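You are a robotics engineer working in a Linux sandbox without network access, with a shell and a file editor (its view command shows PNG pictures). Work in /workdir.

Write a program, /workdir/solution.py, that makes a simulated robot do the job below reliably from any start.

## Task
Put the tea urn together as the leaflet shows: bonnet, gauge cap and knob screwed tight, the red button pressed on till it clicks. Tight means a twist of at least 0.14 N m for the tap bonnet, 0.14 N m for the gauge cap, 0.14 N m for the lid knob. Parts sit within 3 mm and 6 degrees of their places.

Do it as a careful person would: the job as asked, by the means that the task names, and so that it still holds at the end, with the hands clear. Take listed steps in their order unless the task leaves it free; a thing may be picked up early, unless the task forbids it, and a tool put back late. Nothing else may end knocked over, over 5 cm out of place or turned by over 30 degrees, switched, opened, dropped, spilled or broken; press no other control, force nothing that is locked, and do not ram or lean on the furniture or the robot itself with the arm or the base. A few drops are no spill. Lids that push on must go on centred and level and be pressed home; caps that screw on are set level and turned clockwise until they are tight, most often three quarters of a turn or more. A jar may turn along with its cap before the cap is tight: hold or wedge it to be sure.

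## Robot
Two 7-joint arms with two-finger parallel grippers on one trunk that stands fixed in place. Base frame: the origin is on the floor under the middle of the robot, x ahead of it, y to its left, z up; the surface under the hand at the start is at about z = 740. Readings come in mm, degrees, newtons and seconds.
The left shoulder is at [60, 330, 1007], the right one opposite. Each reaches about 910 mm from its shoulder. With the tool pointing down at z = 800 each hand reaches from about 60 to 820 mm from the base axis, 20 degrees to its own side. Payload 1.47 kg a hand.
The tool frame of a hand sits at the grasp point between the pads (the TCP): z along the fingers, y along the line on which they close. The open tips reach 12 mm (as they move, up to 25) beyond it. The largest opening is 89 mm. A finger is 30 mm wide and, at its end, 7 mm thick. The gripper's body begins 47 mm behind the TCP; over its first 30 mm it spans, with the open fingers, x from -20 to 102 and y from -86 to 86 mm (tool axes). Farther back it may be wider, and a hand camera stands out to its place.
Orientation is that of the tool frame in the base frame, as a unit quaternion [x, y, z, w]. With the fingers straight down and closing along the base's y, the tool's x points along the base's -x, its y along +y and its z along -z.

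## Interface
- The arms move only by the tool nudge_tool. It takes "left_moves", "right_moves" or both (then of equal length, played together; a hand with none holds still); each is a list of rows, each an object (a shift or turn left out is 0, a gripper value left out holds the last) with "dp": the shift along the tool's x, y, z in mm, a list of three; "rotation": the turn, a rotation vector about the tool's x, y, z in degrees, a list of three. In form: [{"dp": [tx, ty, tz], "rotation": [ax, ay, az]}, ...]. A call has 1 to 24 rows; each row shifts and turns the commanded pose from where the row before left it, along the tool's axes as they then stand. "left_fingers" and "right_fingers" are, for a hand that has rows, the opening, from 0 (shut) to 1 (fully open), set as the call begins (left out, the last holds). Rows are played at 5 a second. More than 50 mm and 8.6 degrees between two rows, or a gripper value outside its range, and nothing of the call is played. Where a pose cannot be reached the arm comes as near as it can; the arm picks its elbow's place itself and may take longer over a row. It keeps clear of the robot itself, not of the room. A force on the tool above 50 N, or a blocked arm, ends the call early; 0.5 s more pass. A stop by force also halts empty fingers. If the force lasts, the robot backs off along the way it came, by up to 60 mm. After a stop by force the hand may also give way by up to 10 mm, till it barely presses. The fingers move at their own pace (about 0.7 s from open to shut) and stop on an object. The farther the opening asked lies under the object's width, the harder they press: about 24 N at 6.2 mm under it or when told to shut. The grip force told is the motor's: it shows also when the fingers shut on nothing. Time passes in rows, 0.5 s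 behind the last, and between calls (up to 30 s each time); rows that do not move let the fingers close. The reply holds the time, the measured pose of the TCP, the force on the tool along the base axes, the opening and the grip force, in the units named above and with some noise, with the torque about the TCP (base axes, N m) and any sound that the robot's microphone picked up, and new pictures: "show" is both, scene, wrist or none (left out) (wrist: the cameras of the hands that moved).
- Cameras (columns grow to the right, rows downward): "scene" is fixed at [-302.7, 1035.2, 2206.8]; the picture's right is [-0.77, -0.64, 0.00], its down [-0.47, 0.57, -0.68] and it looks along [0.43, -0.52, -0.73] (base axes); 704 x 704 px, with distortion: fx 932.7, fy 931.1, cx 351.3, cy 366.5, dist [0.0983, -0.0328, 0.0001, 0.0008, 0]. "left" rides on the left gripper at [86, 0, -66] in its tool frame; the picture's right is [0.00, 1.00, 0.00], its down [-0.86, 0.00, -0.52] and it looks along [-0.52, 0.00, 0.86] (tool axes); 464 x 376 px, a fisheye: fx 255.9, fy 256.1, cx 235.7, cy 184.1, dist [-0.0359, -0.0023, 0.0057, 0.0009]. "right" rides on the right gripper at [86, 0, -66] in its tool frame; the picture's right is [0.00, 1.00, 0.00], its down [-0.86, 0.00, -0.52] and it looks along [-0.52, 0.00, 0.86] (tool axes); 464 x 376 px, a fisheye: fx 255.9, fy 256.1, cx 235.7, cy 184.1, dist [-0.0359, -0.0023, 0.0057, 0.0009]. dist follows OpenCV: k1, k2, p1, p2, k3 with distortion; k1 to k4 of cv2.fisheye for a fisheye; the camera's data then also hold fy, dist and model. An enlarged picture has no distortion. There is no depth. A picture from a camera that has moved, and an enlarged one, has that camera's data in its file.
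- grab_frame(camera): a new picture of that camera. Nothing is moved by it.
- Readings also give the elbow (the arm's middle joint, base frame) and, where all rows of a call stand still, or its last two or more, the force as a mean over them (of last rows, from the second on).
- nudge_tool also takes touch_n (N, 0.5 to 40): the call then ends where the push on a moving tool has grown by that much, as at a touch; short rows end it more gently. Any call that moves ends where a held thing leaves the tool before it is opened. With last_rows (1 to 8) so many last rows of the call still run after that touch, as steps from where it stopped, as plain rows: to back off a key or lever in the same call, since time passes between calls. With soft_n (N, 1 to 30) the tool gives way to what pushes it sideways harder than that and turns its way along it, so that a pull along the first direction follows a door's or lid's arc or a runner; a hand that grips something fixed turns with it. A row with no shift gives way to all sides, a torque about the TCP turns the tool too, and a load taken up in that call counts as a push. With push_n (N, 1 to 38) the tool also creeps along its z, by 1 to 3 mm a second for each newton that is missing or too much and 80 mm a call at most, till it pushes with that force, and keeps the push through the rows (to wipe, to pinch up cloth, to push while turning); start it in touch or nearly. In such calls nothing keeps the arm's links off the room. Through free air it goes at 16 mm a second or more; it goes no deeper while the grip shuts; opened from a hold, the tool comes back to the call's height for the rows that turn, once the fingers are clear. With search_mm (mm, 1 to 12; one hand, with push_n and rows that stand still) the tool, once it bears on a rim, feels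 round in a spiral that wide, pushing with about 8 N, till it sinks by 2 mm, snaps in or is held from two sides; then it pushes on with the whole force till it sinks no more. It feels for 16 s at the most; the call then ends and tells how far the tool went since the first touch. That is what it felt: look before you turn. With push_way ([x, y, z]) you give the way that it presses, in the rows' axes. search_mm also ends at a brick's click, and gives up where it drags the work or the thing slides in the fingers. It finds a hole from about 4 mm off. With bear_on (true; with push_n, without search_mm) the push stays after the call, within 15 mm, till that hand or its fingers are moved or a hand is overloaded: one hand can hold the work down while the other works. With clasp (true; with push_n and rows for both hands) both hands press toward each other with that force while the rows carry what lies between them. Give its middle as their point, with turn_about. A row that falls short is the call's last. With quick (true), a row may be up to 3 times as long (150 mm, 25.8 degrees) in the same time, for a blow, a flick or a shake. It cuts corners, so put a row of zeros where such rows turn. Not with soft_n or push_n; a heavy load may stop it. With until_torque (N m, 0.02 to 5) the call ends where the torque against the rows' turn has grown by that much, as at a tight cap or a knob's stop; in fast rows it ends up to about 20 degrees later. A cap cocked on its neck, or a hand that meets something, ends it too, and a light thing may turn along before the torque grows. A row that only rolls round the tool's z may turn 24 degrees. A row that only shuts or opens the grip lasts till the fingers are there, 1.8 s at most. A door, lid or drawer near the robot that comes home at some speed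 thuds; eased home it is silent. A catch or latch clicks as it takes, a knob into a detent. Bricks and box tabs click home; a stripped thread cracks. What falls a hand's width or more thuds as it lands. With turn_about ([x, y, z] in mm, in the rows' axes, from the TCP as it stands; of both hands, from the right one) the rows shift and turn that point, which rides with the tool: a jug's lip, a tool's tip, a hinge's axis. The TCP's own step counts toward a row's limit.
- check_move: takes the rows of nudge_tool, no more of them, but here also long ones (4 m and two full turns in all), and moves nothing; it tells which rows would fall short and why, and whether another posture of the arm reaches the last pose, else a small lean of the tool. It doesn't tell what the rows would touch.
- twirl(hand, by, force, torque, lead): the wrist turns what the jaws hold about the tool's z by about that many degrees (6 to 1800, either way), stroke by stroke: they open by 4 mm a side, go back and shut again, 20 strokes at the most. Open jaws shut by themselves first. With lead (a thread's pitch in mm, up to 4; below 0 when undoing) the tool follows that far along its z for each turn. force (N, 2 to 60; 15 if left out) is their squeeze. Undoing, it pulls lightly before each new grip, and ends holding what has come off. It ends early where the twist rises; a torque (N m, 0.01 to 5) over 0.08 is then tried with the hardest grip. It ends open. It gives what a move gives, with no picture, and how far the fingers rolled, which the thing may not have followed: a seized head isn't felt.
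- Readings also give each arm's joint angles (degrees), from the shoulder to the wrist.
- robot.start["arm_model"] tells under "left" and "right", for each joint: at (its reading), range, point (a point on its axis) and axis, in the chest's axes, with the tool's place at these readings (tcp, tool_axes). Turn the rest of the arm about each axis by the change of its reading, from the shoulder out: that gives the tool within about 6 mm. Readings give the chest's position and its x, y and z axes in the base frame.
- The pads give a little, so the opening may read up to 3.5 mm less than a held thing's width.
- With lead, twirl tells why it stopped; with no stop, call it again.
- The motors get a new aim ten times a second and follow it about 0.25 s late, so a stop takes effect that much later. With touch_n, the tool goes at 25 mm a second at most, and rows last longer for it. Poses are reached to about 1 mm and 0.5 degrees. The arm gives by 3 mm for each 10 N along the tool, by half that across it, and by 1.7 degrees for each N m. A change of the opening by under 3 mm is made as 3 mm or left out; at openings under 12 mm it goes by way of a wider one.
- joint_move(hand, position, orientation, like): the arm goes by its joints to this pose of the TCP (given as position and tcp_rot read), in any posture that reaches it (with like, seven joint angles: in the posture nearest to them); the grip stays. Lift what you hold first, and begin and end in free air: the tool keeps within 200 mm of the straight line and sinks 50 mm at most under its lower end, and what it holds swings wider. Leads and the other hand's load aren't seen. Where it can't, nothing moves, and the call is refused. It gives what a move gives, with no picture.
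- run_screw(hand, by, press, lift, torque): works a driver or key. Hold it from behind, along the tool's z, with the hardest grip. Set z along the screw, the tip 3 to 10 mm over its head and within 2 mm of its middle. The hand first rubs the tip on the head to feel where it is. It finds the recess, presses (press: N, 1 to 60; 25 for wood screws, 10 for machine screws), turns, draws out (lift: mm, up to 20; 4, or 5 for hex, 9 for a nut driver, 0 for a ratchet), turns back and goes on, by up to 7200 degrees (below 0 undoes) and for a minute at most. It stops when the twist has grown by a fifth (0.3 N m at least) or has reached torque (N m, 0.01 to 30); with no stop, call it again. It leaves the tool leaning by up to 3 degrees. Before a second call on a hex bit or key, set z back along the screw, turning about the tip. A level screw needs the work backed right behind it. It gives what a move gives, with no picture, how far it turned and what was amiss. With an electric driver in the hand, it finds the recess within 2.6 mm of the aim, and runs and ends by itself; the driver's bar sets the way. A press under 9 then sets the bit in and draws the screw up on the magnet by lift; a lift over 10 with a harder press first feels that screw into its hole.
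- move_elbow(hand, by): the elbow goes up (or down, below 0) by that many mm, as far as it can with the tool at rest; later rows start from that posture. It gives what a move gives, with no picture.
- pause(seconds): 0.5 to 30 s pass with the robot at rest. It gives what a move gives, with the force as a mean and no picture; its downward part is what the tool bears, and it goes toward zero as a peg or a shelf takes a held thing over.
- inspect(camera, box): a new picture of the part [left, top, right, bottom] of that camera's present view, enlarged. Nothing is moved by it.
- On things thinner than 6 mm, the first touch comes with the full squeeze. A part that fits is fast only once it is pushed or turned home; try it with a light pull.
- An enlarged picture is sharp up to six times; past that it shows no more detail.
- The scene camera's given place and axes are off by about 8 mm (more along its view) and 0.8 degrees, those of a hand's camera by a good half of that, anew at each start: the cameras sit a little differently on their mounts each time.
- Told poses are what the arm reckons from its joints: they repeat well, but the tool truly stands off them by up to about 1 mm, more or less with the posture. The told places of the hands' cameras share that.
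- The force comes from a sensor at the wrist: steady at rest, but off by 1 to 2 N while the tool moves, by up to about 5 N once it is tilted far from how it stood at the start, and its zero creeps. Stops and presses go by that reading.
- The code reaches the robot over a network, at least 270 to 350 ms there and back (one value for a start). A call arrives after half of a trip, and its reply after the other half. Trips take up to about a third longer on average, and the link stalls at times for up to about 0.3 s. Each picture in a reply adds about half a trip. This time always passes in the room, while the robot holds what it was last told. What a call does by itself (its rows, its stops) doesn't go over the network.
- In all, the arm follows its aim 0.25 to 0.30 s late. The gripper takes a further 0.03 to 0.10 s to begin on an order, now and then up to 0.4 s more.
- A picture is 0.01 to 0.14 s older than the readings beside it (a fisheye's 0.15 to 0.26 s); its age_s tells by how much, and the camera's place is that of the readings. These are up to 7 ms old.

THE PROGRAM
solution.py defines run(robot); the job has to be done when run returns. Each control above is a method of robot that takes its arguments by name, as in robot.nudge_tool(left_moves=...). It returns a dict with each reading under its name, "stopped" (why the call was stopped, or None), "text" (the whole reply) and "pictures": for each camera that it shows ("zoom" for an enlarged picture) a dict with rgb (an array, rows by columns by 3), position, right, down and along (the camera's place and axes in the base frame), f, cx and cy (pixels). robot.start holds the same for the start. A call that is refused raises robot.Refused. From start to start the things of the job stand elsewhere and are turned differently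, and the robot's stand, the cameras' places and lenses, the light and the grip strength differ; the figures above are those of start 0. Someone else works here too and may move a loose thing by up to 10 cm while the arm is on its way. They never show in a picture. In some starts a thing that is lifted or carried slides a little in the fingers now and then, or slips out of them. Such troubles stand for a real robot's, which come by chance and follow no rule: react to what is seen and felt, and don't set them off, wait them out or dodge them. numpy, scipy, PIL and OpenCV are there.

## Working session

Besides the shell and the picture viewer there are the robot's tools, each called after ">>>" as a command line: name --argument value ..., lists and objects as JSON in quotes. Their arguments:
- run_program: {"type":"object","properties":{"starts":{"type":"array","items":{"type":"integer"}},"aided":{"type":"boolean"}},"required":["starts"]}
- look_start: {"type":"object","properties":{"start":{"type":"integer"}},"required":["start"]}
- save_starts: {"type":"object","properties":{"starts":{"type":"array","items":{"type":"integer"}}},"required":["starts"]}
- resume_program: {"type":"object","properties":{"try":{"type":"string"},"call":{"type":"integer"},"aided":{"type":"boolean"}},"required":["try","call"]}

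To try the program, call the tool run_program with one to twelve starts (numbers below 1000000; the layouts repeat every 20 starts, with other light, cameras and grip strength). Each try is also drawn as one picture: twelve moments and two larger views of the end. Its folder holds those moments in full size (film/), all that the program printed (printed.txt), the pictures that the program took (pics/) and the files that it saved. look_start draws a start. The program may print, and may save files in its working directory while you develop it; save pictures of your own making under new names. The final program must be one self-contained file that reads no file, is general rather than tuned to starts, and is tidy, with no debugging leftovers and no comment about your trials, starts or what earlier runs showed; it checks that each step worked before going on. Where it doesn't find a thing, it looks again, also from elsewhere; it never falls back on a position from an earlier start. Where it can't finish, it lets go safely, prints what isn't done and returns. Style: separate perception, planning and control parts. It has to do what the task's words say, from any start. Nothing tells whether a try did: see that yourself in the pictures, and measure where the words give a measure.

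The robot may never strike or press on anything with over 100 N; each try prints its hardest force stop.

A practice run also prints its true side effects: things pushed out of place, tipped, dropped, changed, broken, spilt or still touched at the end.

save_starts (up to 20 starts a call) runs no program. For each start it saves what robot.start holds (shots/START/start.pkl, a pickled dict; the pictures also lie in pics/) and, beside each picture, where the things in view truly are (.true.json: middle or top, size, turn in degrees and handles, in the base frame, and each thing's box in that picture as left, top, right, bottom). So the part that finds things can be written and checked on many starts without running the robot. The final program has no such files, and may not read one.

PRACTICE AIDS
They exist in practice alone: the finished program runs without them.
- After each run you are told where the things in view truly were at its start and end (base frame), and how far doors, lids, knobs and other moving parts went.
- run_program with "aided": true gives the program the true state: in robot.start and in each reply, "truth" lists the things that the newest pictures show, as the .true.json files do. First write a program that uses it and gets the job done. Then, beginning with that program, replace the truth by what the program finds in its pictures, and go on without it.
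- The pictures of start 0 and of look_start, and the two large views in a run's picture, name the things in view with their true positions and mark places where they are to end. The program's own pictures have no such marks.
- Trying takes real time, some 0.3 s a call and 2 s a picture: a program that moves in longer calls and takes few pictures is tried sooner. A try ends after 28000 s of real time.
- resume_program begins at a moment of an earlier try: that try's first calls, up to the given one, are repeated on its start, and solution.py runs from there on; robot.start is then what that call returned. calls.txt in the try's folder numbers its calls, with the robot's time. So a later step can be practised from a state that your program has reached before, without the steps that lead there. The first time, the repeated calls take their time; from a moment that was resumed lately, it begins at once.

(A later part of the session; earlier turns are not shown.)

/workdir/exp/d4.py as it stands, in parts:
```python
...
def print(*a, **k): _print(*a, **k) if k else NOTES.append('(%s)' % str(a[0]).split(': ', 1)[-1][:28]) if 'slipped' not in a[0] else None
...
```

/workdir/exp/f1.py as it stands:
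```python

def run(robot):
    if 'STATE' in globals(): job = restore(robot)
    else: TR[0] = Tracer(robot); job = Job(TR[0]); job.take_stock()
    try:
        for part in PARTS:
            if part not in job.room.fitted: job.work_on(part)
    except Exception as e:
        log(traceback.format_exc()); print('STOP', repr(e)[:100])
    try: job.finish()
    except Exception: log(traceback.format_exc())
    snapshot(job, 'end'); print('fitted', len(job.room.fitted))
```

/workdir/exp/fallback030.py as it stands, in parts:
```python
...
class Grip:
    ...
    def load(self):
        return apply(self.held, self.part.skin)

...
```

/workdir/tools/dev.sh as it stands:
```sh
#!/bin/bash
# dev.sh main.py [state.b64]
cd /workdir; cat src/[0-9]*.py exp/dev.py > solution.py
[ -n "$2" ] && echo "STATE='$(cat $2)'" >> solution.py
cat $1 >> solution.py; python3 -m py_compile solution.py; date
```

```bash
cd /workdir && bash tools/dev.sh exp/f1.py; ls runs | tail -15; cat exp/dev.py; cat src/00_geometry.py | head -150
```

```text
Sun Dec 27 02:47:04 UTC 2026
030_start85
030_start86
030_start87
031_start20
031_start21
031_start22
031_start23
031_start24
031_start25
031_start26
031_start27
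031_start28
031_start29
031_start30
031_start31


# ---------------- development wrapper (never part of the final file) ----------------
import pickle, base64, time, os, traceback
np.set_printoptions(precision=2, suppress=True, linewidth=170)
LOG = open('log.txt', 'w')
def log(*a): print(*a, file=LOG, flush=True)
class Tracer:
    def __init__(s, robot, start=None, n=0):
        s.robot, s.Refused, s.n, s.truth, s.clock = robot, robot.Refused, n, {}, 0
        s.start = dict(robot.start)
        if start:
            for k in ('arm_model', 'pictures'): s.start[k] = start[k]
            s.first = start
        else: s.first = robot.start
        s.note(robot.start)
    def note(s, r):
        t = r.get('truth') or []
        for x in (t['things'] if isinstance(t, dict) else t): s.truth[x['name']] = dict(x, n=s.n)
    def __getattr__(s, name):
        def f(**k):
            s.n += 1
            if getattr(s, 'clock', 0) > DEADLINE[0]: DEADLINE[0] = 1e9; raise RuntimeError('clock')
            try: r = getattr(s.robot, name)(**k)
            except s.robot.Refused as e:
                log('#%d' % s.n, name, 'REFUSED', e); raise
            s.note(r); s.clock = r.get('clock', getattr(s, 'clock', 0))
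            side = k.get('hand') or k.get('camera') or ('left' if 'left_moves' in k else 'right' if 'right_moves' in k else getattr(s, 'side', 'left'))
            s.side = side if side != 'scene' else s.side
            if name in ('inspect', 'grab_frame', 'check_move'): log('#%d' % s.n, name, side, r['text'][:300] if name == 'check_move' else '')
            else:
                g = lambda q: np.array(r[side + '_' + q])
                o = {a: (np.round(b, 2).tolist() if not isinstance(b, (str, bool)) else b) for a, b in k.items() if not a.endswith('_moves') and a not in ('position', 'orientation', 'like', 'hand')}
                snd = [x for x in r['text'].replace('\n', ' ').split('. ') if any(w in x.lower() for w in ('sound', 'click', 'thud', 'crack', 'microphone', 'felt', 'short'))]
                R = Rotation.from_quat(g('tcp_rot')).as_matrix()
                log('#%d %.0fs' % (s.n, r['clock']), name[:5], side[0], len(k.get(side + '_moves', [])), o or '', 'p', g('position'), 'yaw %.1f' % wrap(yaw_of(R) + 180), 'f', g('contact_force'), 'm', g('moment'), 'gap', g('finger_gap'), g('finger_force'), ('STOP ' + str(r['stopped'])[8:].replace('the commanded pose now lies on the row', '').replace('the force on the tool changed by as much as was asked', 'touch')[:90]) if r['stopped'] else '')
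                odd = [x for x in r['text'].split('\n') if not x.startswith(('left', 'right', 'chest', 'clock', 'stopped', 'stops so far'))]
                if odd: log('    TEXT', odd)
            return r
        return f
TR = [None]; DEADLINE = [1900]
def draw(view, shape, pose, tag):
    k = 1.5; im = cv2.resize(np.sqrt(view.rgb[:, :, ::-1] * 255.).astype(np.uint8), None, fx=k, fy=k)
    for u in view.project(apply(pose, view.edge_points(shape, pose)[:, :3])): cv2.circle(im, tuple((((u + .5) * k - .5) * 16).astype(int)), 14, (0, 0, 255), -1, 16, 4)
    cv2.imwrite('fit_%03d_%s.jpg' % (TR[0].n, tag), im)
_refine = refine; _count = [0]
def refine(views, shape, pose, spread, *a, **k):
    out, sup = _refine(views, shape, pose, spread, *a, **k); d = inverse(pose) @ out; _count[0] += 1
    log('   fit', _count[0], 'at', place_of(out), 'd', place_of(d), rotation_of(d), 'sup %.2f' % sup)
    if len(views) <= 2:
        draw(views[0], shape, out, str(_count[0]))
        pickle.dump(([dict(v.__dict__, image=None, rgb=None, blockers=[p for _, p in v.blockers]) for v in views], pose, out, spread), open('fit_%03d_%d.pkl' % (TR[0].n, _count[0]), 'wb'))
    return out, sup
def snapshot(job, tag):
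    named = lambda d: {p.name: v for p, v in d.items()}
    first = {'arm_model': TR[0].first['arm_model'], 'pictures': {k: dict(v, rgb=np.zeros((376, 464, 3), np.uint8)) for k, v in TR[0].first['pictures'].items() if k != 'scene'}}
    g = lambda q: q and (q.gaps[::4, ::4].clip(-120, 120).astype(np.int8), q.corner, 4 * q.step)
    st = dict(n=TR[0].n, start=first, urn=job.room.urn, loose=named(job.room.loose), fitted=[p.name for p in job.room.fitted], truth=TR[0].truth, side=job.hand.side,
              hands={k: (h.mount, h.camera) for k, h in job.hands.items()}, holder=job.room.holder, backdrop=job.backdrop and [(b[::2, ::2] * 20.).round().astype(np.int8) for b in job.backdrop], clutter=g(job.room.clutter), brink=g(job.room.brink))
    import zlib; open('state_%03d_%s.b64' % (TR[0].n, tag.replace(' ', '_')), 'wb').write(base64.b64encode(zlib.compress(pickle.dumps(st))))
    log('=== state', TR[0].n, tag, 'cpu %.0f' % time.process_time())
def restore(robot):
    import zlib; st = pickle.loads(zlib.decompress(base64.b64decode(STATE)))
    TR[0] = Tracer(robot, st['start'], st['n']); TR[0].truth = {**st['truth'], **TR[0].truth}
    job = Job(TR[0]); by = {p.name: p for p in PARTS}; room = job.room
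    room.urn = st['urn']; room.loose = {by[k]: v for k, v in st['loose'].items()}; room.fitted = [by[k] for k in st['fitted']]
    room.clutter, room.brink = (st[k] and Ground(cv2.resize(st[k][0].astype(np.float32), None, fx=4, fy=4), st[k][1], st[k][2] / 4) for k in ('clutter', 'brink')); room.holder = st['holder']; job.backdrop = st['backdrop'] and [cv2.resize(b.astype(np.float32), None, fx=2, fy=2) / 20 for b in st['backdrop']]
    if job.backdrop: job.backdrop[2] = job.backdrop[2] > 0.5
    job.calibrated = set(job.hands) if room.urn is not None else set(); job.hand = job.hands[st['side']]
    for k, h in job.hands.items(): h.mount, h.camera = st['hands'][k]
    return job
CUR = [None]
def tlog(tag, part):
    t = TR[0].truth.get(part.name)
    if t: log('   TRUTH', tag, part.name, t['centre'], 'z', t.get('foot_top_z'), 'tilt', t.get('tilt'), 'yaw', t.get('yaw'), 'age', TR[0].n - t['n'])
def wrap_method(cls, name, before=None, after=None):
    old = getattr(cls, name)
    def new(self, *a, **k):
        if before: before(self, *a, **k)
        try: return old(self, *a, **k)
        finally:
            if after: after(self, *a, **k)
    setattr(cls, name, new)
def _begin(job, part):
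    CUR[0] = part
    if job.room.urn is not None: snapshot(job, part.name)
wrap_method(Job, 'work_on', before=_begin)
wrap_method(Job, 'survey', after=lambda job, d: snapshot(job, 'surveyed'))
wrap_method(Job, 'examine', after=lambda job, part, place: tlog('examined', part))
wrap_method(Job, 'locate', after=lambda job, part: tlog('look', part))
wrap_method(Job, 'check', after=lambda job, part, m: tlog('end', part))
wrap_method(Job, 'line_up', after=lambda job: (tlog('hover', CUR[0]), log('   held', apply(job.grip.pose, (0, 0, CUR[0].height / 2)), 'tilt %.1f' % tilt_of(job.grip.pose))))
def true_pose(part):
    t = TR[0].truth[part.name]; return shift(*t['centre'][:2], 740 + part.stands) @ turn(z=t['yaw'] + 90)
def peek(job, point, half=60, tag=''):
    c = TR[0].first['pictures'].get('scene') or SCENE
    if c is None: return
    X = np.array([(np.array(point) - c['position']) @ np.array(c[k]) for k in ('right', 'down', 'along')]); u = X[:2] / X[2]; u = u * (1 + c['dist'][0] * (u @ u)) * c['f'] + [c['cx'], c['cy']]
    h = half * c['f'] / X[2]; u = np.clip(u, h, 704 - h)
    TR[0].inspect(camera='scene', box=[float(a) for a in (*(u - h), *(u + h))])

SCENE = None
"""Puts the tea urn together in the leaflet's order.

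Parts of this file: geometry, models, perception, planning, control, the job.
Units are mm, degrees, newtons and N m. A pose is a 4 x 4 matrix in the base frame.
"""
import itertools
import math
from dataclasses import dataclass, field, replace
from functools import cached_property

import cv2
import numpy as np
from scipy.optimize import linear_sum_assignment
from scipy.spatial.transform import Rotation

# ======================================================================================
# Geometry
# ======================================================================================

UP = np.array([0.0, 0.0, 1.0])


def shift(x=0.0, y=0.0, z=0.0):
    pose = np.eye(4)
    pose[:3, 3] = x, y, z
    return pose


def turn(x=0.0, y=0.0, z=0.0):
    """The turn given by a rotation vector in degrees."""
    pose = np.eye(4)
    pose[:3, :3] = cv2.Rodrigues(np.radians([x, y, z]))[0]
    return pose


def nudge(values):
    """The pose of six values: a shift and a rotation vector."""
    return shift(*values[:3]) @ turn(*values[3:6])


def about(point, pose):
    """The same motion with this point for its origin."""
    return shift(*point) @ pose @ shift(*np.negative(point))


def inverse(pose):
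    return np.linalg.inv(pose)


def apply(pose, points):
    return np.asarray(points, float) @ pose[:3, :3].T + pose[:3, 3]


def place_of(pose):
    return pose[:3, 3].copy()


def rotation_of(pose):
    return np.degrees(Rotation.from_matrix(pose[:3, :3]).as_rotvec())


def yaw_of(pose):
    return math.degrees(math.atan2(pose[1, 0], pose[0, 0]))


def tilt_of(pose):
    return math.degrees(math.acos(np.clip(pose[2, 2], -1, 1)))


def wrap(angle, period=360.0):
    return (angle + period / 2) % period - period / 2


def norm(vector):
    return float(np.linalg.norm(vector))


def unit(vectors):
    return vectors / (np.linalg.norm(vectors, axis=-1, keepdims=True) + 1e-12)


def apart(points, gap):
    """These points without those that lie within this gap of an earlier one."""
    chosen = []
    for point in points:
        if all(norm(point - other) > gap for other in chosen):
            chosen.append(point)
    return chosen


def blend(first, second, share):
    """The pose that lies this share of the straight way from one pose to another."""
    pose = first @ turn(*(share * rotation_of(inverse(first) @ second)))
    pose[:3, 3] = (1 - share) * first[:3, 3] + share * second[:3, 3]
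    return pose


def mismatch(first, second):
    """How far two poses are apart, a degree counting as a millimetre and a half."""
    return max(norm((first - second)[:3, 3]), 1.5 * norm(rotation_of(inverse(first) @ second)))


def line(first, last, step, swivel=8.0):
    """Poses along the straight way, at most a step and a swivel apart, the first left out."""
    count = math.ceil(max(norm((last - first)[:3, 3]) / step, norm(rotation_of(inverse(first) @ last)) / swivel, 1))
    return [blend(first, last, (i + 1) / count) for i in range(count)]


def retrace(poses, step):
    """Poses along the way through these ones, at most a step apart, the first left out."""
    return [pose for first, last in zip(poses, poses[1:]) for pose in line(first, last, step)]


def attitude(yaw, pitch=0.0):
    """Fingers down. At yaw 0 the camera is on the robot's side; pitch leans the hand to that side."""
    return turn(z=yaw) @ turn(y=180 - pitch)


@dataclass(frozen=True)
class Tube:
    """An upright cylinder, hollow if it has an inner radius."""
    outer: float
    low: float
    high: float
    inner: float = 0.0
    at: tuple = (0.0, 0.0)

    def distance(self, points):
        radius = np.hypot(points[..., 0] - self.at[0], points[..., 1] - self.at[1])
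        across = np.maximum(radius - self.outer, self.inner - radius) if self.inner else radius - self.outer
        along = np.maximum(self.low - points[..., 2], points[..., 2] - self.high)
        return np.hypot(np.maximum(across, 0), np.maximum(along, 0)) + np.minimum(np.maximum(across, along), 0)

    def outline(self, eye):
        """Its two flanks, as an eye at this place sees them."""
        towards = eye[:2] - self.at
        lean = math.acos(min(1.0, self.outer / max(norm(towards), 1e-6)))
        angles = math.atan2(towards[1], towards[0]) + np.array([-lean, lean])
        sides = np.add(self.at, self.outer * np.stack([np.cos(angles), np.sin(angles)], axis=1))
        return np.vstack([segment((*side, self.low), (*side, self.high)) for side in sides])

    def skin(self, step):
        return np.vstack([circle(self.outer, z, self.at, step)[:, :3] for z in spaced(self.low, self.high, step)])


@dataclass(frozen=True)
class Block:
    """A box given by its spans along x, y and z."""
    x: tuple
    y: tuple
```

```bash
cd /workdir && cat src/10_models.py
```

```text
# ======================================================================================
# Models: the urn, its parts and the hand
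# ======================================================================================

TABLE = 740.0

# The urn's frame lies on the table under the middle of its body; the tap points along -x.
TAP, GAUGE, MIDDLE = (-140.0, 0.0), (0.0, -110.0), (0.0, 0.0)
TAP_TOP, GAUGE_TOP, SOCKET_TOP, RIM_TOP, LEDGE = 145.0, 256.0, 125.0, 251.0, 232.5


def both(span):
    return span, (-span[1], -span[0])


def mouth(outer, inner, top, depth, at=MIDDLE):
    wall = Tube(outer, top - depth, top, inner, at)
    return Shape([wall], [circle(outer, top, at), circle(inner, top, at)], [wall])


def hub_disc(radius, height):
    hub = Tube(9, 3, height, 5)
    return Shape([Tube(radius, 0, 3, 5), hub], [circle(radius, 3), circle(9, height), circle(5, height)], [hub])


PLATE = Shape(
    [Block((-186, 85), (-84, 84), (0, 6))] + [Block((-178, -101), y, (6, 12)) for y in both((29.9, 34))],
    [segment((-186, -84, z), (-186, 84, z)) for z in (0, 6)]
    + [segment((-186, y, 6), (-60, y, 6)) for y in (-84, 84)])
RAILS = Shape(
    PLATE.solids,
    PLATE.edges[1:] + [segment((-178, y, 11.6), (-101, y, 11.6)) for y in (-34, -30, 30, 34)]
    + [uprights([-178.2], (-34.2, -29.8, 29.8, 34.2), (7, 11))])
TAP_MOUTH = mouth(12.6, 9.9, TAP_TOP, 17, TAP)
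GAUGE_MOUTH = mouth(10.5, 7.9, GAUGE_TOP, 16, GAUGE)
GAUGE_SOCKET = mouth(10.5, 7.9, SOCKET_TOP, 16, GAUGE)
RIM = Shape([Tube(83.5, 228, RIM_TOP, 81), Tube(83.5, 228, LEDGE, 72)], [circle(83.5, RIM_TOP), circle(72, LEDGE)])
BODY = Shape(
    [*RIM.solids, Tube(75, 0, 110), Tube(75, 110, LEDGE, 72),
     Tube(12.6, 112, TAP_TOP, 9.9, TAP), Tube(6, 98, 112, 0, TAP), Block((-130, -70), (-7, 7), (116, 130)),
     Tube(10.5, 236, GAUGE_TOP, 7.9, GAUGE), Block((-5, 5), (-100, -82), (238, 247)),
     Tube(10.5, 103, SOCKET_TOP, 7.9, GAUGE), Block((-4, 4), (-100, -72), (110, 120))])
URN = Shape([*PLATE.solids, *BODY.solids], [*PLATE.edges, *RIM.edges, *TAP_MOUTH.edges, *GAUGE_MOUTH.edges])

PAN = Shape(
    [Block((-37.4, 37.4), (-27.9, 27.9), (0, 3))]
    + [Block(x, (-27.9, 27.9), (0, 20)) for x in both((34.5, 37.4))]
    + [Block((-37.4, 37.4), y, (0, 20)) for y in both((25, 27.9))],
    [rectangle((-37.4, 37.4), (-27.9, 27.9), z) for z in (0, 20)] + [rectangle((-34.5, 34.5), (-25, 25), 20)])
GRID = Shape(
    [Block((-33.5, 33.5), (-24, 24), (11, 14))]
    + [Block((-33.5, 33.5), y, (0, 14)) for y in both((21, 24))]
    + [Block(x, (-8, 8), (14, 27)) for x in both((29.5, 33.5))],
    [rectangle((-33.5, 33.5), (-24, 24), 14)] + [rectangle(x, (-8, 8), 27) for x in both((29.5, 33.5))]
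    + [rectangle((-33.5, 33.5), y, 0) for y in both((21, 24))]
    + [segment((x, -21, 11), (x, 21, 11)) for x in (-33.5, 33.5)]
    + [uprights((-33.5, 33.5), (-24, -21, 21, 24), (0, 12)), uprights((-33, -29.5, 29.5, 33), (-8, 8), (15, 27))])
PLUNGER = Shape([Puck(8.2, 0, 12, 0.1), Puck(4.05, 11, 46, 1.4, open_below=True)])
SPRING = Shape([Puck(7.05, 0.3, 12.5, 0.1)])
BONNET = Shape([Puck(16.9, 0, 16.3, 2)], [circle(4.7, 16.3)])
BUTTON = Shape([Puck(10.9, 0, 14, 1.6)])
GLASS = Shape([Tube(6, 0, 155, 3)], [circle(6, 155), circle(3.2, 155), circle(6, 0)], [Tube(6, 0, 155)])
HOLDER_TOP = 35.0
HOLDER = Shape([Block((-25, 25), (-25, 25), (0, HOLDER_TOP))], [rectangle((-25, 25), (-25, 25), HOLDER_TOP)])
CAP = Shape([Puck(15, 0, 27.8, 1.3)])
STEM = Shape([Tube(25, 0, 5), Tube(13, 52, 55), Tube(4.5, 0, 118), Tube(3, 0, 122)],
             [circle(25, 5), circle(13, 55), circle(3, 122)], [Tube(4.5, 12, 52), Tube(4.5, 55, 118)])
BASKET = Shape([Tube(55, 0, 45, 53), Tube(55, 0, 3.5, 5)], [circle(55, 45), circle(4.9, 3.5), circle(55, 0)])
RING = Shape([Tube(79.5, 0, 10, 72)], [circle(radius, z) for radius in (72, 79.5) for z in (0, 10)])
LID = Shape([Tube(79.7, 0, 3), Tube(40, 0, 14), Tube(10, 0, 29), Tube(2.5, 0, 39)],
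            [circle(79.7, 3), circle(10, 29), circle(2.5, 39)], [Tube(10, 19, 29), Tube(2.5, 29, 39)])
KNOB = Shape([Puck(18, 0, 22, 2)])

# The upper ends of fitted parts that others go over, in the parts' own frames.
PLUNGER_TIP = Shape([Puck(4.05, 28, 46, 1.4, open_below=True)])
STEM_TIP = Shape([Tube(4.5, 100, 118), Tube(3, 100, 122)], [circle(3, 122)], [Tube(4.5, 104, 118)])
STUD = Shape(LID.solids[2:], LID.edges[1:], LID.rounds)


@dataclass(frozen=True)
class Gate:
    """Something that a part has to pass on its way down."""
    shape: Shape
    level: float                    # how high the part's foot is when the two meet
    place: tuple = (0.0, 0.0, 0.0)  # of the shape, in the urn's frame


@dataclass(frozen=True, eq=False)
class Part:
    """A part of the urn. Its frame lies in the middle of its foot."""
    name: str
    shape: Shape
    site: tuple            # where its foot belongs, in the urn's frame
    gates: tuple
    width: float           # what the pads take between them
    floor: float           # how far down on it the finger tips may reach
    pitches: tuple         # how far the hand may lean while it holds it
    grips: tuple = ((0.0, 0.0),)
    oblong: bool = False
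    colour: str = None     # for telling it from things of like shape
    stands: float = 0.0    # height of its foot above the table while it waits
    drop: float = 0.0      # how far above its site the fingers have to let it go
    snaps: bool = False
    thread: float = 0.0    # how far it sinks as it is screwed on
    lead: float = 2.0      # how far it sinks with each turn
    push: float = 4.0      # how hard it is pressed down as it is tightened
    aside: float = 0.0     # how far it is held away from the camera so that its gates show beside it
    tilts: tuple = (0,)    # how it may lie after a fall, turned about its x
    leans: tuple = ()      # how it may also come to jam in its holder or lean on it
    marks: list = ()       # more edges, which tell these ways apart
    waist: float = None    # where along its z it is held to be turned upright
    either_way: bool = False   # its two ends are alike

    @cached_property
    def skin(self):
        return self.shape.skin()

    @cached_property
    def all_round(self):
        return replace(self.shape, edges=[*self.shape.edges, *self.marks])

    def lying(self, tilt, roll=0):
        """Its pose on a level ground, turned about x and then y, its middle over the origin."""
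        pose = turn(y=roll) @ turn(x=tilt) @ shift(z=-self.height / 2)
        jammed = max(self.stands, HOLDER_TOP - 180 / tilt) if self.stands and 0 < tilt < 45 else 0.0
        return shift(z=jammed - apply(pose, self.skin)[:, 2].min()) @ pose

    @property
    def propped(self):
        """Tilts and rolls with which it may lean on something."""
        rolls = [(tilt, 22) for tilt in (0, 180)] if self.oblong else []
        return rolls + [(tilt + more, 0) for tilt in self.tilts for more in (-22, 22) if 0 < tilt + more < 180]

    @cached_property
    def girth(self):
        """How wide it is along its x at the waist."""
        skin = self.shape.skin(1.5)
        return float(np.ptp(skin[abs(skin[:, 2] - self.waist) < 1, 0]))

    @property
    def tipping(self):
        """The tilt from which it would surely still fall back onto its foot."""
        return 0.6 * math.degrees(math.atan2(self.skin[:, 1].max(), self.height / 2))

    @property
    def fastens(self):
        return bool(self.thread) or self.snaps

    @property
    def sign(self):
        """The shape that it is found by on the table."""
        return HOLDER if self.stands else self.shape

    @property
    def radius(self):
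        return float(np.hypot(*self.skin[:, :2].T).max())

    @property
    def height(self):
        return float(self.skin[:, 2].max())

    @property
    def rest(self):
        """How high its foot is at the end of the way down."""
        return self.site[2] + self.drop + self.thread

    @property
    def hover(self):
        """Where it is held, from its site, while the hand looks at both."""
        foot = 290 if self.aside and self.site[:2] == MIDDLE else max(54, self.gates[0].level + 12 + 0.4 * self.radius)
        return np.array([-30.0 * self.oblong, 0, foot - self.site[2]])

    @property
    def over(self):
        """How high its foot is as it comes in over its site."""
        return max(self.gates[0].level, RIM_TOP if self.aside else 0) + 11

    @property
    def entry(self):
        """From where the hand comes to that place: the pan and its grid go in under the tap."""
        return np.array([-32.0 * self.oblong, 0, 0])


PAN_SITE, PLUNGER_SITE, STEM_SITE, LID_SITE = (*TAP, 6), (*TAP, 122), (*MIDDLE, 110), (*MIDDLE, 242.7)
OVER_STEM, INTO_RIM = (Gate(STEM_TIP, 232, STEM_SITE),), (Gate(RIM, RIM_TOP),)
LEANING, ANY_LEAN, TUMBLING = (10, 18), (0, 12, 24), (0, 90, 180)
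PARTS = [
    Part("drip pan", PAN, PAN_SITE, (Gate(RAILS, 12.5),),
         width=56, floor=9, pitches=(32,), grips=((-29, 0),), oblong=True,
         tilts=TUMBLING, marks=[uprights((-37.4, 37.4), (-27.9, 27.9), (0, 20))], waist=10),
    Part("drip grid", GRID, (*TAP, 10), (Gate(PAN, 26, PAN_SITE),),
         width=16, floor=18.3, pitches=(28,), grips=((-31.5, 0),), oblong=True,
         tilts=(*TUMBLING, 141), marks=[segment((-33.5, y, 11), (33.5, y, 11)) for y in (-21, 21)], waist=13),
    Part("tap plunger", PLUNGER, PLUNGER_SITE, (Gate(TAP_MOUTH, TAP_TOP),),
         width=8, floor=30, pitches=LEANING,
         tilts=(0, 97), waist=28),
    Part("tap spring", SPRING, (*TAP, 134), (Gate(PLUNGER_TIP, 168, PLUNGER_SITE),),
         width=14, floor=5, pitches=LEANING, drop=8,
         tilts=(0, 90), marks=[circle(5.4, z) for z in (0.3, 12.5)] + [circle(7.05, z) for z in (2.5, 5, 7.5, 10)], waist=6.4,
         either_way=True),
    Part("tap bonnet", BONNET, (*TAP, 136), (Gate(PLUNGER_TIP, 156, PLUNGER_SITE), Gate(TAP_MOUTH, TAP_TOP)),
         width=34, floor=2.5, pitches=LEANING, colour="black", thread=6,
         tilts=TUMBLING, marks=[circle(12.9, 0)], waist=8),
    Part("red tap button", BUTTON, (*TAP, 159), (Gate(PLUNGER_TIP, 168, PLUNGER_SITE),),
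         width=22, floor=3, pitches=LEANING, colour="red", snaps=True,
         tilts=TUMBLING, marks=[circle(4.2, 0)], waist=7),
    Part("gauge tube", GLASS, (*GAUGE, 116), (Gate(GAUGE_MOUTH, GAUGE_TOP), Gate(GAUGE_SOCKET, SOCKET_TOP)),
         width=12, floor=141, pitches=(*ANY_LEAN, 36), stands=5, drop=3, aside=14,
         tilts=(0, 90), leans=(5, 10, 15, 20, 101, 106, 112), marks=[circle(3.2, 0)], waist=151.5, either_way=True),
    Part("gauge cap", CAP, (*GAUGE, 248), (Gate(GAUGE_MOUTH, GAUGE_TOP + 0.4),),
         width=30, floor=12, pitches=ANY_LEAN, colour="blue", thread=6,
         tilts=TUMBLING, marks=[circle(10.9, 0)], waist=14),
    Part("pump stem", STEM, STEM_SITE, INTO_RIM,
         width=9, floor=100, pitches=ANY_LEAN,
         tilts=(0, 100), marks=[circle(25, 0), circle(13, 52)], waist=85),
    Part("leaf basket", BASKET, (*MIDDLE, 165), OVER_STEM,
         width=5, floor=34, pitches=(0,), grips=((0, 53), (0, -53)), drop=15, aside=60),
    Part("white filter disc", hub_disc(49, 32), (*MIDDLE, 169), OVER_STEM,
         width=18, floor=17, pitches=(0, 12), aside=55),
    Part("water spreader", hub_disc(57, 16), (*MIDDLE, 210), OVER_STEM,
         width=18, floor=5, pitches=(0, 12), aside=60),
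    Part("sealing ring", RING, (*MIDDLE, LEDGE), INTO_RIM,
         width=9, floor=5, pitches=(0,), grips=((0, 75), (0, -75)), drop=15),
    Part("urn lid", LID, LID_SITE, INTO_RIM,
         width=20, floor=19, pitches=(0, 12), aside=35),
    Part("lid knob", KNOB, (*MIDDLE, 271.5), (Gate(STUD, 281.5, LID_SITE),),
         width=36, floor=5, pitches=ANY_LEAN, colour="black", thread=5, lead=1.25, push=14,
         tilts=TUMBLING, marks=[circle(3.1, 0)], waist=11),
]
(DRIP_PAN, DRIP_GRID, TAP_PLUNGER, TAP_SPRING, TAP_BONNET, TAP_BUTTON, GAUGE_TUBE, GAUGE_CAP, PUMP_STEM,
 LEAF_BASKET, FILTER_DISC, SPREADER, SEALING_RING, URN_LID, LID_KNOB) = PARTS

# The robot's own stand, from the table's level under its middle, and an arm's base under its shoulder.
PLATFORM = Shape([Block((-300, 155), (-700, 700), (-100, 0))])
ARM_BASE = Shape([Tube(85, 0, 340)])

FULL_OPENING = 88.8
PAD_HALF_WIDTH = 16.0


def tip_reach(gap):
    """How far the finger tips reach beyond the TCP: they swing on links 55 mm long."""
    return math.sqrt(55 ** 2 - (35.5 - (FULL_OPENING - gap) / 2) ** 2) - 30.0


def gripper_shape(gap):
    """The gripper, in the tool frame."""
    tip, side = tip_reach(gap), gap / 2
    solids = [Block((-26, 26), (-51, 51), (-85, -47)), Block((-37, 37), (-51, 51), (-185, -85)),
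              Block((-56, -32), (-17, 17), (-120, -83))]
    joint, knuckle = np.array([side + 11, tip - 47]), np.array([48 + 0.385 * gap, -44 - 0.34 * gap])
    solids += [Block((-16, 16), y, (tip - 41, tip)) for y in both((side, side + 7))]
    solids += [Block((-11, 11), y, (tip - 54, tip - 9)) for y in both((side, side + 14))]
    for share in np.linspace(0, 1, 4):
        y, z = joint + share * (knuckle - joint)
        solids += [Block((-10, 10), span, (z - 12, z + 7)) for span in both((y - 7, y + 7))]
    return Shape(solids)


def hand_shape(gap):
    """The gripper with its camera."""
    return Shape([*gripper_shape(gap).solids, Block((90, 110), (-13, 13), (-100, -67)), Block((37, 90), (-13, 13), (-125, -80))])
```

```bash
cd /workdir && grep -n "leant" runs/031_start*/log.txt | cut -c1-330 | head; echo; grep -n "^#7[12][0-9] \|^#81[5-9] \|^#82[0-9] " runs/031_start24/log.txt | cut -c1-220 | head -60
```

```text
runs/031_start24/log.txt:1012:    TEXT ['the right wrist leant on something, up to 18 N']
runs/031_start24/log.txt:1124:    TEXT ['the left forearm leant on something, up to 47 N', 'hardest press of base, trunk or arm so far: 35 N']
runs/031_start24/log.txt:1129:    TEXT ['the left forearm leant on something, up to 5 N', 'hardest press of base, trunk or arm so far: 35 N']
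runs/031_start31/log.txt:352:    TEXT ['the right wrist leant on something, up to 35 N']

994:#710 1301s nudge r 1 {'right_fingers': 0.37} p [ 620.6  -18.3 1060.8] yaw 110.2 f [-0.8 -0.3 -0.6] m [ 0.04 -0.13 -0.04] gap 33.1 0.1 
995:#711 1302s nudge r 1  p [ 635.3  -14.6 1035.4] yaw 110.4 f [-1.1  0.   0.7] m [-0.01 -0.15 -0.04] gap 33.1 0.1 
996:#712 1304s pause r 0 {'seconds': 0.5} p [ 635.1  -14.8 1032. ] yaw 110.2 f [-0.8 -0.1 -0.6] m [ 0.01 -0.12 -0.03] gap 33.1 0.1 
997:#713 1306s nudge r 1  p [ 650.1  -10.6 1004.2] yaw 110.2 f [-0.9 -0.1 -0.6] m [ 0.02 -0.13 -0.03] gap 33.1 0.1 
998:#714 1307s nudge r 1  p [664.2  -7.8 974.1] yaw 110.2 f [-1.1 -0.1 -1.8] m [ 0.02 -0.16 -0.04] gap 33.1 0.0 
999:#715 1308s nudge r 1  p [664.   -8.2 945.7] yaw 110.2 f [-0.5 -0.1 -1.3] m [ 0.02 -0.08 -0.02] gap 33.1 0.1 
1000:#716 1310s nudge r 1  p [664.8  -7.9 917.6] yaw 110.2 f [-1.  -0.1 -0.5] m [ 0.01 -0.14 -0.04] gap 33.1 0.0 
1001:#717 1311s nudge r 1  p [664.8  -7.7 887.9] yaw 110.2 f [-0.9 -0.1 -1. ] m [ 0.01 -0.13 -0.04] gap 33.1 0.1 
1002:#718 1312s nudge r 1  p [664.5  -8.3 859.8] yaw 110.4 f [-0.9  0.  -0.7] m [-0.01 -0.13 -0.02] gap 33.1 0.0 
1003:#719 1313s nudge r 1  p [664.5  -8.1 829.7] yaw 110.4 f [-0.7 -0.5 -1.1] m [ 0.09 -0.09 -0.04] gap 33.1 0.0 
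1004:#720 1318s nudge r 18 {'touch_n': 4.0} p [664.9  -7.8 769.9] yaw 110.2 f [-0.9 -0.2 -0.4] m [ 0.02 -0.14 -0.03] gap 33.1 0.0 
1005:#721 1319s nudge r 1 {'right_fingers': 0.0} p [665.1  -7.8 770.1] yaw 110.4 f [-0.9 -0.3 -0.4] m [ 0.04 -0.14 -0.03] gap 21.4 20.7 
1007:#722 1320s nudge r 4  p [664.7  -7.8 830.3] yaw 110.4 f [-1.6 -0.1 -1. ] m [ 0.01 -0.22 -0.05] gap 21.4 21.2 
1010:#723 1322s nudge r 1  p [664.8  -7.7 830.4] yaw 110.4 f [-1.  -0.2 -0.8] m [ 0.03 -0.14 -0.03] gap 21.4 20.9 
1011:#724 1325s joint r 0  p [650.2   5.3 829.3] yaw -172.7 f [-0.7  0.2 -0.9] m [-0.05 -0.13 -0.02] gap 21.4 20.8 STOP (right hand): the arm was blocked; the commanded pose is now the measured one
1016:#725 1326s nudge r 1  p [649.9   5.3 833.6] yaw -172.9 f [-0.7  0.2 -1.1] m [-0.05 -0.14 -0.02] gap 21.4 20.8 
1017:#726 1328s joint r 0  p [664.8  -7.6 830.2] yaw 110.4 f [-1.3  0.1 -1.1] m [ 0.   -0.18 -0.04] gap 21.4 21.0 
1018:#727 1329s nudge r 1  p [665.   -7.9 829.9] yaw 110.4 f [-0.9 -0.2 -0.6] m [ 0.03 -0.13 -0.03] gap 21.4 20.3 
1019:#728 1335s nudge r 24 {'touch_n': 4.0} p [665.5  -7.6 769.8] yaw 110.4 f [-0.8 -0.3 -0.1] m [ 0.06 -0.14 -0.03] gap 21.4 21.0 STOP in row 24 (right hand): touch; 's line, as far along as the tool got
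1020:#729 1337s nudge r 3 {'touch_n': 4.0} p [665.4  -7.7 769.8] yaw 110.4 f [-1.1 -0.3 -0.2] m [ 0.03 -0.15 -0.03] gap 21.4 20.7 STOP in row 3 (right hand): touch; 's line, as far along as the tool got
1115:#815 1470s nudge l 1  p [661.    5.5 831.7] yaw -70.3 f [-0.2  0.2 -0.6] m [-0.04 -0.03  0.01] gap 32.8 0.0 
1116:#816 1475s nudge l 18 {'touch_n': 4.0} p [661.5   5.2 771.8] yaw -70.4 f [ 0.   0.3 -0.4] m [-0.06  0.01  0.03] gap 32.8 0.1 
1117:#817 1476s nudge l 1 {'left_fingers': 0.0} p [661.6   5.2 770.7] yaw -70.4 f [-0.1 -0.1 -0.3] m [-0.02 -0.01  0.03] gap 21.8 20.7 
1119:#818 1478s nudge l 4  p [661.6   5.6 831.4] yaw -70.4 f [-0.2 -0.3 -0.5] m [ 0.03 -0.03  0.02] gap 21.8 20.8 
1122:#819 1479s nudge l 1  p [661.5   5.6 831. ] yaw -70.4 f [-0.4 -0.5 -0.4] m [ 0.06 -0.06  0.02] gap 21.8 21.3 
1123:#820 1482s joint l 0  p [627.7 -64.3 837.7] yaw -145.0 f [-0.5  0.9  0.4] m [-0.11 -0.06  0.04] gap 21.8 21.5 STOP (left hand): the arm was blocked (forearm on something outside); the commanded pose is now
1128:#821 1484s nudge l 1  p [638.4 -59.8 864. ] yaw -145.2 f [-0.8 -0.1 -0.7] m [-0.06 -0.09  0.07] gap 21.8 21.0 
1130:#822 1485s pause l 0 {'seconds': 0.5} p [639.9 -58.4 866.4] yaw -145.2 f [-0.6 -0.1  0.8] m [ 0.03 -0.06  0.06] gap 21.8 20.6 
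1132:#823 1486s nudge l 1  p [640.3 -58.4 895.5] yaw -145.2 f [-0.3  0.1  0.2] m [-0.03 -0.02  0.04] gap 21.8 21.5 
1134:#824 1487s nudge l 1  p [639.9 -59.1 924.5] yaw -145.2 f [-0.4  0.2  0.7] m [-0.02 -0.04  0.05] gap 21.8 20.9 
1136:#825 1489s pause l 0 {'seconds': 0.5} p [639.9 -58.9 924.1] yaw -145.2 f [-0.6  0.1  0.2] m [-0.02 -0.07  0.07] gap 21.8 21.0 
1138:#826 1490s nudge l 1  p [640.1 -58.4 953. ] yaw -145.2 f [-0.5  0.   0.9] m [ 0.02 -0.05  0.06] gap 21.8 20.4 
1140:#827 1492s nudge l 1  p [640.4 -59.1 981. ] yaw -145.2 f [-0.4  0.4  0.2] m [-0.07 -0.05  0.06] gap 21.8 20.3 
1142:#828 1493s nudge l 1  p [ 640.3  -58.6 1010.1] yaw -145.2 f [-0.6  0.4  0.6] m [-0.04 -0.06  0.06] gap 21.8 20.7 
1144:#829 1494s nudge l 1  p [ 640.6  -58.4 1038.6] yaw -145.2 f [-0.8  0.2  0.4] m [-0.05 -0.1   0.07] gap 21.8 20.7 
```

```bash
cd /workdir && sed -n '985,993p;1005,1016p;1100,1104p;1117,1127p' runs/031_start24/log.txt | cut -c1-300; grep -n "^cal" runs/031_start24/log.txt; ls runs/031_start24 | grep -v "^fit" | head -40; grep -n "72[2-6]\|81[89]\|82[01]" runs/031_start24/calls.txt | cut -c1-400 | head -12
```

```text
plan red tap button right pitch 6 -> 51 yaw 110 -> -90 risk 5 cost 26 tilt 91 ('to', array([660.  ,  -3.93, 746.02]), 34)
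#702 1290s nudge r 1  p [660.2  -0.  868.7] yaw 120.2 f [-0.7 -0.1 -1. ] m [-0.01 -0.1  -0.01] gap 88.9 0.0 
#703 1291s nudge r 1  p [660.1  -0.2 897.9] yaw 120.2 f [-0.8 -0.3 -1.3] m [ 0.04 -0.12  0.  ] gap 88.9 0.1 
#704 1292s nudge r 1  p [660.5   0.1 927.5] yaw 120.2 f [-0.6  0.  -1.3] m [-0.01 -0.1   0.  ] gap 88.9 0.0 
#705 1294s nudge r 1  p [660.6   0.4 956.6] yaw 120.2 f [-0.8 -0.4 -0.3] m [ 0.05 -0.12  0.  ] gap 88.9 0.0 
#706 1295s nudge r 1  p [649.8  -9.7 987.4] yaw 120.1 f [-1.2  0.2  0.2] m [-0.04 -0.18 -0.01] gap 88.9 0.0 
#707 1297s nudge r 1  p [ 638.3  -20.2 1017.3] yaw 120.1 f [-0.8  0.3  0.2] m [-0.05 -0.12 -0.02] gap 88.9 0.1 
#708 1298s nudge r 1  p [ 638.7  -19.7 1046.4] yaw 120.1 f [-0.7 -0.4  0.1] m [ 0.04 -0.1  -0.01] gap 88.9 0.0 
#709 1299s joint r 0  p [ 620.4  -18.2 1059.9] yaw 110.2 f [-1.  -0.1 -1. ] m [ 0.03 -0.12 -0.03] gap 88.9 0.0 
#721 1319s nudge r 1 {'right_fingers': 0.0} p [665.1  -7.8 770.1] yaw 110.4 f [-0.9 -0.3 -0.4] m [ 0.04 -0.14 -0.03] gap 21.4 20.7 
   gap 21.4 20.7 [-0.9 -0.3 -0.4]
#722 1320s nudge r 4  p [664.7  -7.8 830.3] yaw 110.4 f [-1.6 -0.1 -1. ] m [ 0.01 -0.22 -0.05] gap 21.4 21.2 
   carrying ['60/200']
   nearest 176
#723 1322s nudge r 1  p [664.8  -7.7 830.4] yaw 110.4 f [-1.  -0.2 -0.8] m [ 0.03 -0.14 -0.03] gap 21.4 20.9 
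#724 1325s joint r 0  p [650.2   5.3 829.3] yaw -172.7 f [-0.7  0.2 -0.9] m [-0.05 -0.13 -0.02] gap 21.4 20.8 STOP (right hand): the arm was blocked; the commanded pose is now the measured one
    TEXT ['the right wrist leant on something, up to 18 N']
TROUBLE red tap button the right arm was stopped: stopped (right hand): the arm was blocked; the commanded pose is now the measured one
   carrying ['60/202']
   nearest 190
#725 1326s nudge r 1  p [649.9   5.3 833.6] yaw -172.9 f [-0.7  0.2 -1.1] m [-0.05 -0.14 -0.02] gap 21.4 20.8 
#800 1449s nudge l 1  p [662.1   0.4 957.2] yaw -120.1 f [-0.2 -0.2  0.2] m [ 0.   -0.02  0.01] gap 88.9 0.1 
#801 1450s nudge l 1  p [651.5  10.6 987.6] yaw -120.1 f [-0.1  0.   0.5] m [-0.03  0.    0.03] gap 88.9 0.0 
#802 1452s nudge l 1  p [ 639.9   20.2 1016.8] yaw -120.1 f [-0.2 -0.1  0.1] m [-0.02 -0.02  0.02] gap 88.9 0.1 
#803 1453s nudge l 1  p [ 628.7   30.4 1047.6] yaw -120.1 f [-0.2  0.1  0.4] m [-0.04 -0.03  0.03] gap 88.9 0.0 
#804 1456s joint l 0  p [ 616.7   45.5 1060.3] yaw -70.7 f [-0.3  0.2 -0.3] m [-0.05 -0.04  0.02] gap 88.9 0.2 
#817 1476s nudge l 1 {'left_fingers': 0.0} p [661.6   5.2 770.7] yaw -70.4 f [-0.1 -0.1 -0.3] m [-0.02 -0.01  0.03] gap 21.8 20.7 
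   gap 21.8 20.7 [-0.1 -0.1 -0.3]
#818 1478s nudge l 4  p [661.6   5.6 831.4] yaw -70.4 f [-0.2 -0.3 -0.5] m [ 0.03 -0.03  0.02] gap 21.8 20.8 
   carrying ['60/179', '178/197', '86/200']
   nearest 171
#819 1479s nudge l 1  p [661.5   5.6 831. ] yaw -70.4 f [-0.4 -0.5 -0.4] m [ 0.06 -0.06  0.02] gap 21.8 21.3 
#820 1482s joint l 0  p [627.7 -64.3 837.7] yaw -145.0 f [-0.5  0.9  0.4] m [-0.11 -0.06  0.04] gap 21.8 21.5 STOP (left hand): the arm was blocked (forearm on something outside); the commanded pose is now
    TEXT ['the left forearm leant on something, up to 47 N', 'hardest press of base, trunk or arm so far: 35 N']
TROUBLE red tap button the left arm was stopped: stopped (left hand): the arm was blocked (forearm on something outside); the commanded pose is now the measured one
   carrying ['114/203']
   nearest 192
41:cal [  2.64  -1.33 -10.35] [-0.04 -0.06  0.26] [459.8   -0.05 740.  ] 0.04746604851289289 0.9128649830818176
74:cal [-1.38 -1.35 -8.57] [ 0.03 -0.1  -0.07] [459.95   0.04 740.  ] -0.09208299920207691 0.8965440988540649
calls.txt
film
film.png
log.txt
pics
printed.txt
solution.py
state_070_drip_pan.b64
state_070_surveyed.b64
state_138_surveyed.b64
state_182_drip_grid.b64
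state_262_surveyed.b64
state_305_tap_plunger.b64
state_328_tap_spring.b64
state_395_surveyed.b64
state_429_tap_bonnet.b64
state_489_surveyed.b64
state_526_red_tap_button.b64
state_587_surveyed.b64
state_890_surveyed.b64
state_955_end.b64
397:397 724.3 s joint_move
398:398 726.2 s nudge_tool
437:437 819.3 s nudge_tool
438:438 820.6 s nudge_tool
722:722 1320.5 s nudge_tool
723:723 1321.7 s nudge_tool
724:724 1324.6 s joint_move
725:725 1325.7 s nudge_tool
726:726 1328.2 s joint_move
818:818 1477.7 s nudge_tool
819:819 1479.0 s nudge_tool
820:820 1482.0 s joint_move
```

```bash
cd /workdir && ls shots/4 shots/24 2>/dev/null | head -20; python3 - <<'E'
import json,glob
for f in sorted(glob.glob('shots/4/**/*scene*.true.json',recursive=True))[:1]:
    t=json.load(open(f))
    for x in (t['things'] if isinstance(t,dict) else t): print(x['name'],x.get('centre'),x.get('size'),x.get('yaw'))
E
```

```text
shots/4:
pics
start.pkl
drip pan [535.0, 420.0, 750.0] [56.0, 75.0, 20.0] -94.0
drip grid [535.0, 511.0, 753.0] [48.0, 67.0, 27.0] -51.0
tap plunger [245.0, 148.0, 763.0] [16.0, 16.0, 46.0] -160.0
tap spring [508.0, -418.0, 746.0] [15.0, 15.0, 13.0] 137.0
gauge tube [564.0, -474.0, 822.0] [12.0, 12.0, 155.0] -94.0
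pump stem [606.0, 285.0, 801.0] [50.0, 50.0, 122.0] 154.0
leaf basket [525.0, 175.0, 762.0] [111.0, 111.0, 45.0] -90.0
white filter disc [390.0, 423.0, 756.0] [98.0, 96.0, 32.0] 134.0
water spreader [337.0, 193.0, 748.0] [114.0, 111.0, 16.0] -82.0
sealing ring [335.0, -485.0, 745.0] [159.0, 159.0, 10.0] -96.0
urn lid [420.0, -282.0, 759.0] [159.0, 159.0, 39.0] -93.0
tap bonnet [246.0, -288.0, 748.0] [34.0, 34.0, 16.0] -18.0
red tap button [542.0, -295.0, 747.0] [22.0, 22.0, 14.0] 149.0
gauge cap [667.0, -303.0, 754.0] [30.0, 30.0, 28.0] -156.0
lid knob [591.0, -177.0, 751.0] [36.0, 36.0, 22.0] -97.0
tea urn [410.0, -18.0, 868.0] [206.0, 270.0, 256.0] -90.0
```

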